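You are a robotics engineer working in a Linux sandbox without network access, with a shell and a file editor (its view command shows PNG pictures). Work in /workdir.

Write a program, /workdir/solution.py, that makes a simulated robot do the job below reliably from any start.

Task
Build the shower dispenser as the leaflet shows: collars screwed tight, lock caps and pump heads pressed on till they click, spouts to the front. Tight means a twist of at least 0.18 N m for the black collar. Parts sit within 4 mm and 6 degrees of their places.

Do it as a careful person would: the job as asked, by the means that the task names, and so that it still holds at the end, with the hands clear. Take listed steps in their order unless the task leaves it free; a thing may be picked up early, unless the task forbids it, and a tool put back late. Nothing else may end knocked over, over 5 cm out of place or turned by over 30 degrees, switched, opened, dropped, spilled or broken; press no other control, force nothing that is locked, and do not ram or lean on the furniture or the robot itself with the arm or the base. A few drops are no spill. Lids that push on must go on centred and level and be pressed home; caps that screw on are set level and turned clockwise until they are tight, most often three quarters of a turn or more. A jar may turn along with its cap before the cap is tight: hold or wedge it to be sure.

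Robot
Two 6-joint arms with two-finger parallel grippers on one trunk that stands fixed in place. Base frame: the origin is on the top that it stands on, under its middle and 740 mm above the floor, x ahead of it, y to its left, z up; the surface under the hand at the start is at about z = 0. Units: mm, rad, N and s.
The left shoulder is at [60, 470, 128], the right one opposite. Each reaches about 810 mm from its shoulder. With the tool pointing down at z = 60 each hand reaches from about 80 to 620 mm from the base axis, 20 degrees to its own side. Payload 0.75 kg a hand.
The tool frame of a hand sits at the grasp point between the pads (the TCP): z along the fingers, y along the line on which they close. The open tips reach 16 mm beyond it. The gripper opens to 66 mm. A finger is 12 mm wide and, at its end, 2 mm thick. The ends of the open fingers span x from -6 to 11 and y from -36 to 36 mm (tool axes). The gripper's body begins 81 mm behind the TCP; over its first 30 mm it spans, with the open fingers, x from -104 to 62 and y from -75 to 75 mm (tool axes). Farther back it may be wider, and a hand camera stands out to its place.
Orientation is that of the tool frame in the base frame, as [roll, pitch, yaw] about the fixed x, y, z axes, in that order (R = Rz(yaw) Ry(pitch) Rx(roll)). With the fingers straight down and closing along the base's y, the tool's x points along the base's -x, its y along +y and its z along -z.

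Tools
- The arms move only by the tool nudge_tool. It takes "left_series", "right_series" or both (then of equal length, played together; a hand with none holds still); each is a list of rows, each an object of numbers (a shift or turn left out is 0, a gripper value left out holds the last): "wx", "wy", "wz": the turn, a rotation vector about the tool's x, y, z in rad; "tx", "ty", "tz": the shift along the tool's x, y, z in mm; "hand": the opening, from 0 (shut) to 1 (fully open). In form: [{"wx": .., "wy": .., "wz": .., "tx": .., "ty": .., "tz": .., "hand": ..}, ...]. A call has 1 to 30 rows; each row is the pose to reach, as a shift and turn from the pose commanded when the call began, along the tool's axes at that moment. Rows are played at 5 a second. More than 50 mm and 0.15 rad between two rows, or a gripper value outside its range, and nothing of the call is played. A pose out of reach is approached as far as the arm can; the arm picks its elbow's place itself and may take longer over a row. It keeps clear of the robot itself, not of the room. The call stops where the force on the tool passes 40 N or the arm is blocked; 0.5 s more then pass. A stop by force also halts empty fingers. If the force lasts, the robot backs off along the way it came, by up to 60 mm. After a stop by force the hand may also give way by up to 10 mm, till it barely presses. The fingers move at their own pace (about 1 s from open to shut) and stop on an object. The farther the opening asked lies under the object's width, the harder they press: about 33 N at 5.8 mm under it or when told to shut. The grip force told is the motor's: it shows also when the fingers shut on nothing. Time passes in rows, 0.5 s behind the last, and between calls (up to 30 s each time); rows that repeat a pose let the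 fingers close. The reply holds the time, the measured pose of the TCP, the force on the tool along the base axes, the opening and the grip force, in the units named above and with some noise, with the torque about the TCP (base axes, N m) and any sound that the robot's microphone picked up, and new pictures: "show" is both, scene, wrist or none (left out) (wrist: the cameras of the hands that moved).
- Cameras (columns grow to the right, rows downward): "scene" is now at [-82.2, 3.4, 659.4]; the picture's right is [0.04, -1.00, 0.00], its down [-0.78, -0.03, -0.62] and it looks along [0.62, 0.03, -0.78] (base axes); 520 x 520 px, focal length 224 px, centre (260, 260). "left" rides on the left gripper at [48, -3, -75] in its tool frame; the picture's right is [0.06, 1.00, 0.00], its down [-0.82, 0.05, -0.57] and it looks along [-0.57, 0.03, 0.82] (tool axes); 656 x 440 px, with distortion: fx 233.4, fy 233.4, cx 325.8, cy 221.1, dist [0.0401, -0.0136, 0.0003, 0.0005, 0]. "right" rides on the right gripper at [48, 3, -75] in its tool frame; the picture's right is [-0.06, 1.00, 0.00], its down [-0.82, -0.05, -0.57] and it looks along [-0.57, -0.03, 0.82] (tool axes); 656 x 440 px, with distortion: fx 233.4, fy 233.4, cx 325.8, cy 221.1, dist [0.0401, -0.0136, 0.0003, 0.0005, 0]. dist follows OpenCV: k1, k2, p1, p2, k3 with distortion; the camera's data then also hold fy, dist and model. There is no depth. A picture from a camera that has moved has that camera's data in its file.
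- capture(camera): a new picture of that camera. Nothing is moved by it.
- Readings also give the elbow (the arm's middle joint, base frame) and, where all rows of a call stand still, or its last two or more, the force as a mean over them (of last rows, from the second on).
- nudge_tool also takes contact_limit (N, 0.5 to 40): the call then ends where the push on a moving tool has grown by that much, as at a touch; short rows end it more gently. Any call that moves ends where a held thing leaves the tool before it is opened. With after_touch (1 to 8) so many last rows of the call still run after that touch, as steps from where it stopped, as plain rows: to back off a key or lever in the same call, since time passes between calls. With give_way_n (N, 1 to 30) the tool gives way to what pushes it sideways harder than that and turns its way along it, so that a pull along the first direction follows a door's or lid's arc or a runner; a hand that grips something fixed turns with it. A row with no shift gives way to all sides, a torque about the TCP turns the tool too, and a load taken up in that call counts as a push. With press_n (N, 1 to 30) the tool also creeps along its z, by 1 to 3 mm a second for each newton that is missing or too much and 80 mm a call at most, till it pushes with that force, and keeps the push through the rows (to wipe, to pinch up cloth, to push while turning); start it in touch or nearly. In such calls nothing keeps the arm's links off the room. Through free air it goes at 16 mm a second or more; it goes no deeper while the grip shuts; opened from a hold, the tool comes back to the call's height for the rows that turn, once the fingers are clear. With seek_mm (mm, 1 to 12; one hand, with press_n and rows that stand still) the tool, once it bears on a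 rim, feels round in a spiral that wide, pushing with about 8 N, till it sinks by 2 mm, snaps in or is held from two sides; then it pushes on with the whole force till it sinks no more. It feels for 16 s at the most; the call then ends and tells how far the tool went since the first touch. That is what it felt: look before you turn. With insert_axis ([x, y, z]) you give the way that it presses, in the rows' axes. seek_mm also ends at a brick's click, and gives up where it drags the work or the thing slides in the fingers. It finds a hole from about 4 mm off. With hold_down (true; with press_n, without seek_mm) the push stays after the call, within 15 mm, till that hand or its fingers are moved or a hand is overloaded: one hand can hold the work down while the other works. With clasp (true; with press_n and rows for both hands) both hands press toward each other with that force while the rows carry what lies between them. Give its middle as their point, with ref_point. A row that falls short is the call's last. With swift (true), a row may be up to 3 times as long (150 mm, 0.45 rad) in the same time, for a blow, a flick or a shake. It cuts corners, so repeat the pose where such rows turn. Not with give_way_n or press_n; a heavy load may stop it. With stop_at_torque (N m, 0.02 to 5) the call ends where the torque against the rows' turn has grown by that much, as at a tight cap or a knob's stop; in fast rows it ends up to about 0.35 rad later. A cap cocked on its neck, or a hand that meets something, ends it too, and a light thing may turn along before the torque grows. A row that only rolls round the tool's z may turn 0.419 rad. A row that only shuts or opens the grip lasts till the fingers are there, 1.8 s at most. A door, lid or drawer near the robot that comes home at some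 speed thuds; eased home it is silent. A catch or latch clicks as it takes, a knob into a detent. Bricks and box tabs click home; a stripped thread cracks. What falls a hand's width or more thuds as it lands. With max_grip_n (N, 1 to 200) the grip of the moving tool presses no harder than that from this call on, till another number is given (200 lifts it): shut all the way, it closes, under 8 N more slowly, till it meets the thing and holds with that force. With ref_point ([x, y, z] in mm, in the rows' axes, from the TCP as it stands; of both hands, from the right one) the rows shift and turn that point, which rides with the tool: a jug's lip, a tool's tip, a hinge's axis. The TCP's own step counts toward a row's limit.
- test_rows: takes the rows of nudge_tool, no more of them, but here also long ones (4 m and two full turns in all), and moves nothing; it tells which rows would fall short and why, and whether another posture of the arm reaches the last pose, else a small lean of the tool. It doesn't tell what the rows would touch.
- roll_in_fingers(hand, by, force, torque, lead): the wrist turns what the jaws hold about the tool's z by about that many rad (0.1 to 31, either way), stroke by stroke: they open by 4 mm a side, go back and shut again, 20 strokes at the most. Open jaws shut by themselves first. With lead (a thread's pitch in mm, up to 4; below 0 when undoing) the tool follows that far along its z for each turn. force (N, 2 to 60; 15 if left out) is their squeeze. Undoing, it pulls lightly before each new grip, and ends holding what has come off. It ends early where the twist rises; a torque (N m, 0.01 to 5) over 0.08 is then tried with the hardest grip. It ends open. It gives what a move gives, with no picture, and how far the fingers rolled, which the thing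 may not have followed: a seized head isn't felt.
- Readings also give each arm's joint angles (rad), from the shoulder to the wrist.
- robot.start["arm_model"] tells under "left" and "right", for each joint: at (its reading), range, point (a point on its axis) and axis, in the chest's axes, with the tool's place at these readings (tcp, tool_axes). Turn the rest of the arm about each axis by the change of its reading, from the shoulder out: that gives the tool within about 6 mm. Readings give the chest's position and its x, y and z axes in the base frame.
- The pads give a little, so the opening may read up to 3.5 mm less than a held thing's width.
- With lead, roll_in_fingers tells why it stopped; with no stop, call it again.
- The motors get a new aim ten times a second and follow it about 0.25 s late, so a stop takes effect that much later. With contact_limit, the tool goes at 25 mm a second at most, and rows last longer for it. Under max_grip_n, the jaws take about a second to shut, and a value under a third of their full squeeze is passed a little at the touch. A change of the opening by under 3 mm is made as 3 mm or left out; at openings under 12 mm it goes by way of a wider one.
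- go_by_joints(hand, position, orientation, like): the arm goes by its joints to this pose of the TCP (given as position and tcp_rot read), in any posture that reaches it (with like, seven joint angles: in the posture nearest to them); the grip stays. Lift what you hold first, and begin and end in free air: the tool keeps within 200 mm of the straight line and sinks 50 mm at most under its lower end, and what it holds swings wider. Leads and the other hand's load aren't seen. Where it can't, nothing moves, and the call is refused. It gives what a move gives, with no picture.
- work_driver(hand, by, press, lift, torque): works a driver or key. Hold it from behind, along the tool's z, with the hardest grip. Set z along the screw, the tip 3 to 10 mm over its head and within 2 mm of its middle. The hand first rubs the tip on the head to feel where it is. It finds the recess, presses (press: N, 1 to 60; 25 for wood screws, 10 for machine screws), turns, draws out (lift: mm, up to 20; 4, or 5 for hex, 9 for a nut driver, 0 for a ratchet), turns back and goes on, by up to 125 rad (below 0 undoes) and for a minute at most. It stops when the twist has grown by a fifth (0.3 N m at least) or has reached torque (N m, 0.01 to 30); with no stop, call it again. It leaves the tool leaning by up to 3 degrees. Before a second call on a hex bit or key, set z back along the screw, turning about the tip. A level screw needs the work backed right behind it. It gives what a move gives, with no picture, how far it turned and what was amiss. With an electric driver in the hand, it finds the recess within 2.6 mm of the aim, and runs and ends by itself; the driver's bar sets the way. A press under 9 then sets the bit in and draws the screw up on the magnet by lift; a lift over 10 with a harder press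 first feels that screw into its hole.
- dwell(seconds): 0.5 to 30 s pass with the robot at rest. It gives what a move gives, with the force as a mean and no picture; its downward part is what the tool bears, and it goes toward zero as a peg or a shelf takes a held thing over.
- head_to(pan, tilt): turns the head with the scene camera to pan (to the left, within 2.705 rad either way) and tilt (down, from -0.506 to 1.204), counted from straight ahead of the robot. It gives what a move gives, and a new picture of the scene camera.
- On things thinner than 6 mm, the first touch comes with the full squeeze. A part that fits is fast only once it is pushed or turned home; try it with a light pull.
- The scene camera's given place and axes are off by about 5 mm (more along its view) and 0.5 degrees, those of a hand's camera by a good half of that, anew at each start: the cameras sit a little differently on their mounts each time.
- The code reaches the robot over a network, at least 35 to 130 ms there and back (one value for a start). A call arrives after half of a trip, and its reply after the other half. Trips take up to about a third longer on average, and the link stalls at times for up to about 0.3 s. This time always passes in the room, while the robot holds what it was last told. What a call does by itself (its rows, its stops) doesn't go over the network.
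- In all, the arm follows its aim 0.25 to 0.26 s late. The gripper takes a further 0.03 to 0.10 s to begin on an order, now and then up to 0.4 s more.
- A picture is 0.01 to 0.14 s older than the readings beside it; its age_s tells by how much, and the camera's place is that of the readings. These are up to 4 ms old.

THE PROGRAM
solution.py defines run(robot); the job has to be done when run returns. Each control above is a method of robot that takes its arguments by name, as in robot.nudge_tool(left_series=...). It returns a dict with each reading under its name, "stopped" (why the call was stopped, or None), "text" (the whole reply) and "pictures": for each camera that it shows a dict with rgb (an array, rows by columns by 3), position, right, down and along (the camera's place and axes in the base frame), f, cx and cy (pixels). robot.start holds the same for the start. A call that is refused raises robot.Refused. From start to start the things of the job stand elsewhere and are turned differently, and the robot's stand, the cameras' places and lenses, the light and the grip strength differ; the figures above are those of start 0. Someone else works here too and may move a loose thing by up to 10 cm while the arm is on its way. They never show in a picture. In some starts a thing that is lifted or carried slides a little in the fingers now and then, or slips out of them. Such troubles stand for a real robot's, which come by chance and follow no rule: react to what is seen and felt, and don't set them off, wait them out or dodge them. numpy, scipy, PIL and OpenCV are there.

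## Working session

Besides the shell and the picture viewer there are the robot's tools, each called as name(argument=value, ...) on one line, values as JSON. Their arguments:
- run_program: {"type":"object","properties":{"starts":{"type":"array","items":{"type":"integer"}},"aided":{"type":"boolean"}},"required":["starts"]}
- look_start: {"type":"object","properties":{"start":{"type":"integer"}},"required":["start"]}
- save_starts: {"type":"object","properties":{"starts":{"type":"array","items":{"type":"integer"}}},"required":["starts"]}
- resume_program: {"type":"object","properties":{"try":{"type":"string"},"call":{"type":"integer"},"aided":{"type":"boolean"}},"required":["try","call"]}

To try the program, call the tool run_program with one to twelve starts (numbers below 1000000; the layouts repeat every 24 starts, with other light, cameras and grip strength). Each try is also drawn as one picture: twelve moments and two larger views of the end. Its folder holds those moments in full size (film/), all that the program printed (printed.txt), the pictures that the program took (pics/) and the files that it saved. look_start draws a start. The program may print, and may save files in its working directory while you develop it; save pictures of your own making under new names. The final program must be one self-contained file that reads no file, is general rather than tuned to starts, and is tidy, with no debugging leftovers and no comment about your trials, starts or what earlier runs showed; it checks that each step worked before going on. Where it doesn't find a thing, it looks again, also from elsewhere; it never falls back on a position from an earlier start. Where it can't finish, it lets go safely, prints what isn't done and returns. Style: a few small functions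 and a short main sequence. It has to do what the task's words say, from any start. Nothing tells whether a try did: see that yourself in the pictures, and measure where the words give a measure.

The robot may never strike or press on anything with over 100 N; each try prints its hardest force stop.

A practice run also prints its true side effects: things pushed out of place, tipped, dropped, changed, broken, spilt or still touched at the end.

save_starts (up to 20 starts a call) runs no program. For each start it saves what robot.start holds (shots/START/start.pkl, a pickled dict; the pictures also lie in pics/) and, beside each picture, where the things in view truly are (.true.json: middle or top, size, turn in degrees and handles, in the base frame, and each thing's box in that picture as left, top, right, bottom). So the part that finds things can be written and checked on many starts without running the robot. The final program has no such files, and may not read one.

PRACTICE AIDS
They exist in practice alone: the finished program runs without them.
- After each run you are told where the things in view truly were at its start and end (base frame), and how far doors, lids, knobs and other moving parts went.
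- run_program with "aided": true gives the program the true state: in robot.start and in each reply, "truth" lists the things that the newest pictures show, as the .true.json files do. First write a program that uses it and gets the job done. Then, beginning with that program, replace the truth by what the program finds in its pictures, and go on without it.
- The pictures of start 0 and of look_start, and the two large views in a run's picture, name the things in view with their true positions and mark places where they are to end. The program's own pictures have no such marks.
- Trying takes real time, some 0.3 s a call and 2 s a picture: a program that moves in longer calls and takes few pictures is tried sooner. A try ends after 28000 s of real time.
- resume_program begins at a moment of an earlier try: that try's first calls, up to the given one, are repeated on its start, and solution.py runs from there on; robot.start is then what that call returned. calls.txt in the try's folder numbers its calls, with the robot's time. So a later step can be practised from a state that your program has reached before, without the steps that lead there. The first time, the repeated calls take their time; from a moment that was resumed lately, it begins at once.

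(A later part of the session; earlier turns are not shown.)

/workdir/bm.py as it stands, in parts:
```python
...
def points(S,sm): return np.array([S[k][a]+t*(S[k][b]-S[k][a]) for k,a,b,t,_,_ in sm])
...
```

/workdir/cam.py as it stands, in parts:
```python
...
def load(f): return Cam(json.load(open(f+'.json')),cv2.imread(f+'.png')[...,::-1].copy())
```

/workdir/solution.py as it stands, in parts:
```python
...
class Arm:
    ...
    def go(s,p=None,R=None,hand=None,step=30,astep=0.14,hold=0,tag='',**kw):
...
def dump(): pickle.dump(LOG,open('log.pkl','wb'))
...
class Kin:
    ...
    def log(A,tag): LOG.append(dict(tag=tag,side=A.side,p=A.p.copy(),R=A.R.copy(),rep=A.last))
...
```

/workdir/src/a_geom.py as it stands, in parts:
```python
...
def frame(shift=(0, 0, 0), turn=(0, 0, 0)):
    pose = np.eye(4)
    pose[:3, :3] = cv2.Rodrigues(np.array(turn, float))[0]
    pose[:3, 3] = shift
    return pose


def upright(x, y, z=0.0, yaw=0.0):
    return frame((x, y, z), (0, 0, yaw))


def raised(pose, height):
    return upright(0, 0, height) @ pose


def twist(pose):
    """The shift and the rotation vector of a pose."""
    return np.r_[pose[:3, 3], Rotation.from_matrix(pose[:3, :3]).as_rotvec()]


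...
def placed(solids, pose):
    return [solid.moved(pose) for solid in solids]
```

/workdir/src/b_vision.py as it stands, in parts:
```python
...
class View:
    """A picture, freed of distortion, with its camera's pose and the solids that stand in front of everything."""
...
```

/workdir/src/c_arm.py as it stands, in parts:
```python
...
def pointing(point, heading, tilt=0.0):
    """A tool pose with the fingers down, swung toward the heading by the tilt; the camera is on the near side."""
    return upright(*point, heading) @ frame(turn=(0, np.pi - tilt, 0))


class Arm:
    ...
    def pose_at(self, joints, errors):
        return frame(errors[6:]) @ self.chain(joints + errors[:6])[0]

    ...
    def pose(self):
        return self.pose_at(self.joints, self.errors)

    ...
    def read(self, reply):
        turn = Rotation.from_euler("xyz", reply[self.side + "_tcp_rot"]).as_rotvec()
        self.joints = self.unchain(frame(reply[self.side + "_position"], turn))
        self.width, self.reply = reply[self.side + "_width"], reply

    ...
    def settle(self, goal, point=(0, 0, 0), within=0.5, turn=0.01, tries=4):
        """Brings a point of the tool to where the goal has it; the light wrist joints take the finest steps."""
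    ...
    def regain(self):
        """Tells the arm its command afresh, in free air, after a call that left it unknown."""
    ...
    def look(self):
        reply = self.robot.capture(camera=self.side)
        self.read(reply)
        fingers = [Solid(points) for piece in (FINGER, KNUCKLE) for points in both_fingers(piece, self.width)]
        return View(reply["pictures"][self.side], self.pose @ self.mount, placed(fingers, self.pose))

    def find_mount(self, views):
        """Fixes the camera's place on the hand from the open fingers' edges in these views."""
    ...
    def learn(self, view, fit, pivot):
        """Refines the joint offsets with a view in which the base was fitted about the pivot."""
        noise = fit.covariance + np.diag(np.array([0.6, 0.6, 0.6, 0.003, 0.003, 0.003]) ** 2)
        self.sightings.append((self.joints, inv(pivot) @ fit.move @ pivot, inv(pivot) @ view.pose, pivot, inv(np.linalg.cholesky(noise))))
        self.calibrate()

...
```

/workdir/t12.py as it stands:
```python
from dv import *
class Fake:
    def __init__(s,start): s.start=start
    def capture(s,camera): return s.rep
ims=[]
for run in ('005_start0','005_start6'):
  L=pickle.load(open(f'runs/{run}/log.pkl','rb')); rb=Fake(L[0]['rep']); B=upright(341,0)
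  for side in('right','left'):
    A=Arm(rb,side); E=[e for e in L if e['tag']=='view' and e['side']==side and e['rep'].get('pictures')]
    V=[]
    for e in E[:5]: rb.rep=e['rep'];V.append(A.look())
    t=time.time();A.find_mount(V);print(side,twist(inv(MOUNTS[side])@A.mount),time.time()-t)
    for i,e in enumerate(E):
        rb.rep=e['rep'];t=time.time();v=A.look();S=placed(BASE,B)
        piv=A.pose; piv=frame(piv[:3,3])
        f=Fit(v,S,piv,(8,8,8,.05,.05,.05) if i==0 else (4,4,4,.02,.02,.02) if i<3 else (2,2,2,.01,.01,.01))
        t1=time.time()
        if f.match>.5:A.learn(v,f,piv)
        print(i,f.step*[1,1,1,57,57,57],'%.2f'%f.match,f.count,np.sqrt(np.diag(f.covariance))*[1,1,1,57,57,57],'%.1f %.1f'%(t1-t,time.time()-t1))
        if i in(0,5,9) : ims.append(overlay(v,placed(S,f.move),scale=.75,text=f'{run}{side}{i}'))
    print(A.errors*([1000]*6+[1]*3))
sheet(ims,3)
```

```bash
cd /workdir && sed -i 's/self.match, self.count = np.mean(\(.*\)), len(offsets)/self.match, self.count = float(np.mean(\1)), len(offsets)/' src/b_vision.py && python3 t12.py
```

```text
right [ 0.35  0.49 -8.16  0.   -0.    0.  ] 0.47434425354003906
0 [-7.36  4.43  9.72  3.18  0.29 -0.09] 0.88 835 [0.34 0.42 0.23 0.11 0.1  0.04] 0.2 0.0
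1 [-1.09 -1.67 -8.84 -1.72  0.92  0.07] 0.86 824 [0.31 0.39 0.21 0.12 0.1  0.04] 0.1 0.0
2 [-3.97 -5.22 -5.11 -0.3   0.59  0.13] 0.86 879 [0.42 0.24 0.37 0.09 0.14 0.03] 0.1 0.1
3 [-0.85  0.15 -1.41  0.13 -0.15  0.13] 0.76 772 [0.32 0.26 0.29 0.09 0.13 0.04] 0.1 0.1
4 [ 0.35 -0.58  1.11  0.76 -0.61  0.08] 0.86 720 [0.27 0.31 0.28 0.1  0.09 0.04] 0.1 0.1
5 [-1.28  0.37 -0.58  0.12 -0.15  0.04] 0.71 944 [0.27 0.26 0.23 0.08 0.09 0.04] 0.1 0.1
6 [-0.06 -1.6  -2.2  -0.12  0.09  0.04] 0.92 507 [0.4  0.42 0.32 0.14 0.14 0.05] 0.1 0.1
7 [-0.15 -1.15 -1.62 -0.22 -0.12 -0.05] 0.85 597 [0.32 0.31 0.31 0.1  0.11 0.05] 0.1 0.1
8 [ 0.24 -0.59 -1.08  0.13  0.08 -0.04] 0.91 468 [0.47 0.6  0.32 0.2  0.15 0.07] 0.1 0.1
9 [-0.14 -0.23 -0.33  0.11 -0.26 -0.08] 0.82 486 [0.46 0.64 0.4  0.22 0.15 0.08] 0.1 0.1
10 [ 0.65  0.84  0.38  0.18  0.09 -0.04] 0.91 533 [0.53 0.58 0.33 0.2  0.17 0.06] 0.1 0.1
11 [ 0.42  0.28 -0.47  0.33 -0.45  0.12] 0.71 532 [0.67 1.14 1.01 0.23 0.21 0.17] 0.1 0.1
12 [-0.93 -1.23 -0.14  0.24 -0.39 -0.12] 0.73 434 [1.18 0.88 1.16 0.14 0.23 0.12] 0.1 0.1
13 [-2.02 -0.87 -0.6   0.13 -0.34 -0.16] 0.78 574 [0.78 0.83 0.65 0.15 0.19 0.1 ] 0.1 0.1
[ 10.29   7.15 -15.41 -31.99  27.82  -2.9    9.84   0.14  -2.73]
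left [ 4.36  0.79  2.37  0.    0.   -0.  ] 0.4618253707885742
0 [-3.71  7.9  -0.95  1.57  2.33 -2.12] 0.82 814 [0.44 0.52 0.26 0.13 0.12 0.04] 0.3 0.0
1 [ 1.08 -2.56  4.5  -0.55 -0.34 -0.38] 0.63 792 [0.4  0.26 0.3  0.09 0.16 0.05] 0.1 0.1
2 [ 1.19 -0.92  3.12 -0.56  0.05  0.01] 0.72 707 [0.51 0.39 0.27 0.12 0.19 0.05] 0.1 0.1
3 [-0.19 -0.3   0.6  -0.3  -0.17 -0.3 ] 0.73 642 [0.34 0.24 0.27 0.09 0.2  0.05] 0.1 0.1
4 [ 0.94 -1.58  0.16  0.04  0.27  0.1 ] 0.83 709 [0.24 0.29 0.22 0.1  0.1  0.04] 0.1 0.1
5 [-0.43 -0.07  0.39 -0.13 -0.32 -0.41] 0.79 834 [0.36 0.3  0.24 0.08 0.16 0.05] 0.1 0.1
6 [ 0.36  0.28  0.56 -0.3  -0.05 -0.11] 0.93 573 [0.49 0.45 0.25 0.18 0.18 0.06] 0.1 0.1
7 [ 0.69  0.22  0.32 -0.22 -0.1  -0.07] 0.84 592 [0.38 0.42 0.27 0.17 0.14 0.06] 0.1 0.1
8 [-0.12  0.46  0.41 -0.1   0.04 -0.16] 0.88 642 [0.3  0.34 0.2  0.13 0.12 0.05] 0.1 0.1
9 [ 0.96  0.36  0.01  0.21  0.28 -0.08] 0.83 618 [0.38 0.34 0.31 0.14 0.15 0.05] 0.1 0.1
10 [-1.12  0.89 -1.42  0.02  0.22 -0.12] 0.65 682 [0.53 0.22 0.39 0.1  0.2  0.05] 0.1 0.1
11 [-0.11  0.3  -2.14  0.25  0.35  0.26] 0.75 706 [0.44 0.38 0.28 0.12 0.17 0.05] 0.1 0.1
12 [-0.53  1.84 -1.05  0.46  0.04 -0.12] 0.73 221 [0.81 1.19 1.14 0.3  0.23 0.21] 0.1 0.2
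13 [ 0.34  0.2  -0.8  -0.17 -0.32  0.07] 0.70 431 [1.09 0.83 0.83 0.17 0.28 0.12] 0.1 0.1
[ -6.73  -3.59  10.14  23.13 -37.21 -38.79   0.17  -2.26  -1.53]
right [ 1.29 -0.59  6.92  0.    0.    0.  ] 0.4882376194000244
0 [-3.84 -7.39 -2.74 -2.83  0.46 -1.43] 0.90 724 [0.31 0.43 0.21 0.11 0.1  0.04] 0.2 0.0
1 [ 0.11  0.08  4.06  0.73 -0.31 -0.  ] 0.86 840 [0.3  0.39 0.19 0.1  0.09 0.03] 0.1 0.0
2 [ 3.18  3.54  2.79 -0.49  0.19  0.13] 0.85 854 [0.39 0.25 0.33 0.08 0.12 0.03] 0.1 0.1
3 [0.08 0.64 0.24 0.06 0.16 0.08] 0.80 750 [0.32 0.29 0.28 0.09 0.12 0.04] 0.1 0.1
4 [-3.86 -1.79 -5.88 -2.34  1.17 -0.05] 0.56 710 [0.36 0.47 0.42 0.15 0.12 0.05] 0.1 0.1
5 [-0.16 -0.42  0.51  0.53 -0.28  0.08] 0.80 932 [0.26 0.26 0.22 0.07 0.09 0.04] 0.1 0.1
6 [ 1.22  0.63  0.47  0.18 -0.18  0.06] 0.93 539 [0.38 0.46 0.3  0.15 0.12 0.05] 0.1 0.1
7 [ 0.86  0.93  0.29  0.08 -0.32  0.  ] 0.85 559 [0.55 0.46 0.38 0.15 0.17 0.05] 0.1 0.1
8 [ 0.26  1.52 -0.06 -0.02 -0.01 -0.07] 0.93 483 [0.43 0.59 0.28 0.19 0.14 0.06] 0.1 0.1
9 [ 0.48  1.48  0.37  0.23 -0.06 -0.07] 0.87 486 [0.44 0.64 0.37 0.21 0.14 0.08] 0.1 0.1
10 [ 1.09  0.61 -0.48 -0.06  0.21 -0.06] 0.94 526 [0.5  0.61 0.33 0.2  0.15 0.06] 0.1 0.1
11 [-0.24  0.22 -2.79  0.09  0.07 -0.18] 0.82 465 [0.71 1.17 1.14 0.24 0.21 0.17] 0.1 0.1
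12 [-0.34 -0.01 -1.38 -0.05  0.03 -0.11] 0.71 319 [1.39 0.97 1.34 0.16 0.27 0.13] 0.1 0.2
13 [-0.16  1.13 -0.23  0.17 -0.29 -0.03] 0.81 568 [0.77 0.83 0.6  0.14 0.18 0.09] 0.1 0.1
[ -6.16 -18.45  22.89  19.89 -45.29 -23.08   0.77   1.43  -2.06]
left [ 0.51 -1.8  -2.22  0.    0.   -0.  ] 0.499605655670166
0 [-6.7   1.85 -5.29  1.95 -0.25 -1.92] 0.80 674 [0.47 0.57 0.28 0.14 0.13 0.05] 0.3 0.0
1 [ 0.24 -2.32  2.92 -0.34 -0.14  0.24] 0.72 801 [0.35 0.28 0.32 0.09 0.13 0.05] 0.1 0.1
2 [ 1.8  -0.34  2.09 -0.26  0.1  -0.05] 0.77 694 [0.42 0.39 0.27 0.12 0.16 0.05] 0.1 0.0
3 [ 0.37  0.26  0.32  0.09 -0.09  0.12] 0.69 622 [0.39 0.29 0.33 0.11 0.23 0.06] 0.1 0.1
4 [ 1.34 -0.65  0.92 -0.07  0.13  0.06] 0.86 657 [0.26 0.33 0.24 0.11 0.1  0.04] 0.1 0.1
5 [-0.15  0.44 -0.62  0.01 -0.18 -0.06] 0.77 836 [0.33 0.31 0.25 0.09 0.14 0.05] 0.1 0.1
6 [ 0.61 -0.07  0.91 -0.12 -0.05  0.02] 0.92 589 [0.42 0.47 0.25 0.18 0.16 0.06] 0.1 0.1
7 [ 0.47 -0.14  0.38 -0.   -0.16 -0.1 ] 0.83 584 [0.44 0.47 0.27 0.18 0.16 0.07] 0.1 0.1
8 [-0.54  0.04  0.3  -0.01 -0.25 -0.09] 0.89 667 [0.29 0.35 0.21 0.13 0.11 0.05] 0.1 0.1
9 [ 0.84  0.21  0.18  0.09  0.18 -0.05] 0.87 599 [0.42 0.36 0.34 0.15 0.16 0.05] 0.1 0.1
10 [-0.72 -0.1   0.55 -0.   -0.13  0.12] 0.73 719 [0.56 0.23 0.42 0.1  0.2  0.05] 0.1 0.1
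11 [-0.28  0.63 -2.54  0.19  0.22 -0.07] 0.76 683 [0.41 0.39 0.28 0.12 0.15 0.05] 0.1 0.1
12 [-0.48  0.96  0.34 -0.21  0.02  0.03] 0.75 215 [0.98 1.22 1.22 0.3  0.26 0.19] 0.1 0.1
13 [-0.35  0.   -1.22  0.   -0.2   0.04] 0.69 426 [1.17 0.86 0.87 0.17 0.29 0.12] 0.1 0.1
[  2.62 -10.46   8.89 -19.48 -20.58 -38.01   6.48   1.48  -0.07]
```

View /workdir/v/a.png

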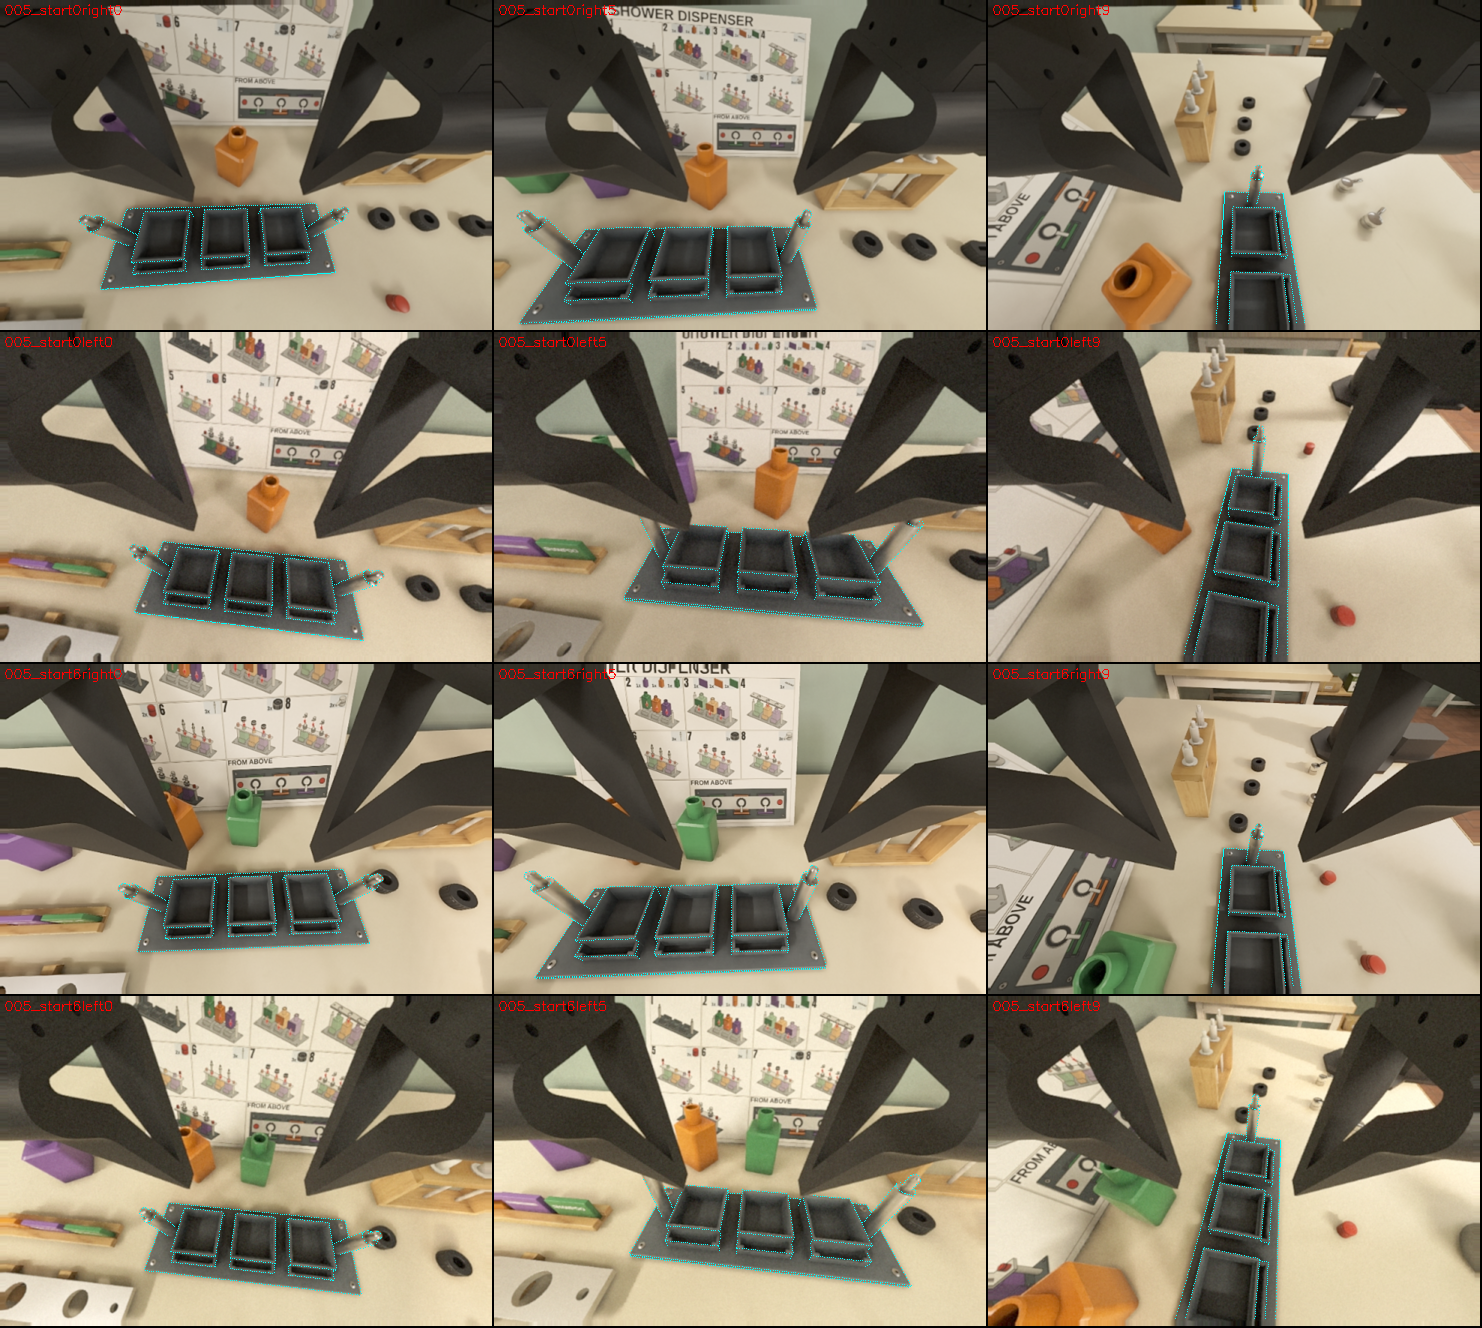

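```bash
cd /workdir && df -h . | tail -1 && du -sh runs && cat > src/z_hooks.py <<'E'


# ================= DEV HOOKS
import pickle, traceback, time as _time, sys as _sys
np.set_printoptions(precision=2, suppress=True, linewidth=220)
DEV = dict(calls=[], fits=[], moves=[], notes=[])
_LOGF = open("dev.txt", "w")
def dlog(*a):
    t = DEV["calls"][-1][2]["time"] if DEV["calls"] else 0
    print("[%d %.0f]" % (len(DEV["calls"]), t), *a, file=_LOGF, flush=True)
class Proxy:
    def __init__(s, r): s.r = r; s.start = r.start; s.Refused = r.Refused; DEV["start"] = s.strip(r.start, 0)
    def strip(s, rep, n):
        for c, p in rep.get("pictures", {}).items(): p["file"] = "%03d_%s" % (n, c)
        out = dict(rep); out["pictures"] = {c: {k: v for k, v in p.items() if k != "rgb"} for c, p in rep.get("pictures", {}).items()}
        return out
    def __getattr__(s, name):
        def call(**kw):
            rep = getattr(s.r, name)(**kw)
            DEV["calls"].append((name, kw, s.strip(rep, len(DEV["calls"]) + 1)))
            if rep.get("stopped"): dlog("STOP", name, rep["stopped"][:150])
            for k in rep:
                if "sound" in k or "heard" in k or "reach" in k or "microphone" in k: dlog("KEY", k, rep[k])
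            return rep
        return call
_vi = View.__init__
def _vinit(self, picture, *a, **k):
    _vi(self, picture, *a, **k); self.file = picture.get("file")
View.__init__ = _vinit
def _raw(solids): return [(type(s).__name__, s.points.astype(np.float32), len(s.edges) == len(s.points)) for s in solids]
_fi = Fit.__init__
def _finit(self, view, solids, pivot, spread, hiders=(), *a, **k):
    _fi(self, view, solids, pivot, spread, hiders, *a, **k)
    f = _sys._getframe(1); who = f.f_code.co_name + "<" + f.f_back.f_code.co_name
    DEV["fits"].append(dict(who=who, file=view.file, pose=view.pose, solids=_raw(solids), hiders=_raw([*hiders, *view.hiders]), pivot=pivot, spread=spread, move=self.move, match=self.match, step=self.step))
    dlog("   fit", len(DEV["fits"]) - 1, who, view.file, self.step * [1, 1, 1, 57.3, 57.3, 57.3], "m %.2f n %d" % (self.match, self.count))
Fit.__init__ = _finit
_af = Arm.follow
def _follow(self, path, push=0.0, free=True, **o):
    q0, trim = self.joints, self.trim.copy(); done = _af(self, path, push, free, **o)
    DEV["moves"].append(dict(n=len(DEV["calls"]), side=self.side, who=_sys._getframe(1).f_code.co_name, q0=q0, want=path[-1], q=self.joints, aim=self.aim, way=self.way, trim=trim, push=push, free=free, done=done, lost=self.lost, rows=len(path), errors=self.errors))
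    return done
Arm.follow = _follow
_run = run
def run(robot):
    try: _run(Proxy(robot))
    except BaseException: dlog(traceback.format_exc()); print(traceback.format_exc()[-900:])
    finally: pickle.dump(DEV, open("dev.pkl", "wb"))
E
cat > build.py <<'E'
# build.py [extra.py|-] [nohooks]
import sys,glob
s=''.join(open(f).read() for f in sorted(glob.glob('/workdir/src/[a-y]_*.py')))
if len(sys.argv)>1 and sys.argv[1]!='-': s+='\n\n'+open(sys.argv[1]).read()
if len(sys.argv)<3: s+=open('/workdir/src/z_hooks.py').read()
compile(s,'solution.py','exec'); open('/workdir/solution.py','w').write(s); print(len(s.splitlines()),'lines')
E
cat > x1.py <<'E'
def run(robot):
    T={}
    for t in robot.start["truth"]["things"] if isinstance(robot.start["truth"],dict) else robot.start["truth"]:
        T.setdefault(t["name"],[]).append(np.array(t["centre"],float))
    pump=max(T["dip tube pump"],key=lambda p:p[1]); B=upright(pump[0]-93,pump[1]+244); S=placed(BASE,B); DEV["B"]=B
    arms=[Arm(robot,s) for s in("left","right")]
    park=lambda A: pointing(A.shoulder+(260,np.sign(A.shoulder[1])*40,130),np.sign(A.shoulder[1])*0.15)
    for A in arms: A.regain(); A.go(park(A))
    for pan in(-0.6,0.6,0): robot.head_to(pan=pan,tilt=1.0)
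    for A in arms:
        rad=np.arctan2(*(B[:3,3]-A.shoulder)[1::-1]); V=[]
        for sw,tilt,back,z in((0,25,150,200),(40,15,110,190),(-35,40,200,190),(0,5,60,185),(70,20,120,185),(0,45,260,230)):
            h=rad-np.sign(rad)*np.radians(sw); p=B[:3,3]+(-back*np.cos(h),-back*np.sin(h),z)
            A.go(pointing(p,h,np.radians(tilt))); V.append((A.look(),A.joints))
        A.find_mount([v for v,q in V]); dlog("mount",twist(inv(MOUNTS[A.side])@A.mount))
        for v,q in V:
            old=v.pose; v.pose=A.pose_at(q,A.errors)@A.mount; v.hiders=placed(v.hiders,A.pose_at(q,A.errors)@MOUNTS[A.side]@inv(old))
            piv=frame(A.pose_at(q,A.errors)[:3,3]); f=Fit(v,S,piv,(8,8,8,.05,.05,.05) if not A.sightings else (5,5,5,.02,.02,.02))
            keep=A.joints; A.joints=q
            if f.match>.6: A.learn(v,f,piv)
            A.joints=keep
        dlog("errors",A.errors*([1000]*6+[1]*3)); DEV[A.side]=(A.errors,A.mount)
        def near(name): return min([p for n in T if name in n for p in T[n]],key=lambda p:abs(norm((p-A.shoulder)[:2])-380))
        for name,z in((("bottle",135),("plate",65),("bar",60)) if A.side=="left" else (("pump"+"",165),("collar",50),("head",50))):
            p=near("tube pump" if name=="pump" else name); rad=np.arctan2(*(p-A.shoulder)[1::-1]); side=np.sign(A.shoulder[1])
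            A.go(pointing((p[0],p[1],200),rad))
            for sw,tilt,dz,back in ((-70,0,0,0),(0,0,0,0),(0,30,0,25),(0,0,40,0)) if name in("bottle","pump","bar","plate") else ((-70,0,0,0),(0,0,0,0),(-140,0,0,0),(0,0,40,0)):
                h=rad+np.radians(sw)*(1 if A.side=="right" else 1); G=pointing((p[0]-back*np.cos(h),p[1]-back*np.sin(h),z+dz),h,np.radians(tilt))
                if name=="collar" and sw==0: G=pointing((p[0],p[1],z+dz),h-0.9)
                A.go(G); e0=gap(A.pose,G); n=len(DEV["calls"]); A.settle(G); dlog(name,e0*[1,1,1,57,57,57],gap(A.pose,G)*[1,1,1,57,57,57],len(DEV["calls"])-n)
                v=A.look(); DEV["notes"].append(dict(name=name,p=p,file=v.file,pose=v.pose,tool=A.pose,width=A.width,q=A.joints,side=A.side))
            A.go(raised(A.pose,200-A.pose[2,3]))
        A.go(park(A))
E
python3 build.py x1.py; python3 - <<'E'
import pickle
L=pickle.load(open('/workdir/runs/005_start0/log.pkl','rb'));t=L[0]['rep']['truth'];print(type(t),str(t)[:600])
G,D=pickle.load(open('/workdir/fingG.pkl','rb'));print({k:v[:3].round(1) for k,v in D.items() if not str(k[0]).isdigit() or k[0] in(0,6,'0','6')})
E
```

```text
/dev/vda        252G  2.1G   80G   3% /
151M	runs
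578 lines
<class 'list'> [{'name': 'green dispenser bottle', 'centre': [473.0, 272.0, 53.0], 'size': [50.0, 50.0, 106.0], 'yaw': -88.0, 'tilt': 0, 'foot_top_z': [0.0, 106.0]}, {'name': 'green name plate', 'centre': [319.0, 238.0, 22.0], 'size': [52.0, 7.0, 36.0], 'yaw': -90.0, 'tilt': 0, 'foot_top_z': [4.0, 40.0]}, {'name': 'dip tube pump', 'centre': [434.0, -244.0, 71.0], 'size': [24.0, 24.0, 125.0], 'yaw': -90.0, 'tilt': 0, 'foot_top_z': [8.0, 133.0]}, {'name': 'orange dispenser bottle', 'centre': [445.0, -16.0, 53.0], 'size': [50.0, 50.0, 106.0], 'yaw': -125.0, 'tilt': 0, 'foot_top_z': [0.0, 106.0]}, {'name': 'oran
{(0, 'left'): array([-1.8,  4. ,  2. ]), (0, 'right'): array([ 4.1,  1.1, -6.4]), (6, 'left'): array([ 2.4,  0.1, -0.3]), (6, 'right'): array([-3.5,  1. ,  6.6])}
```

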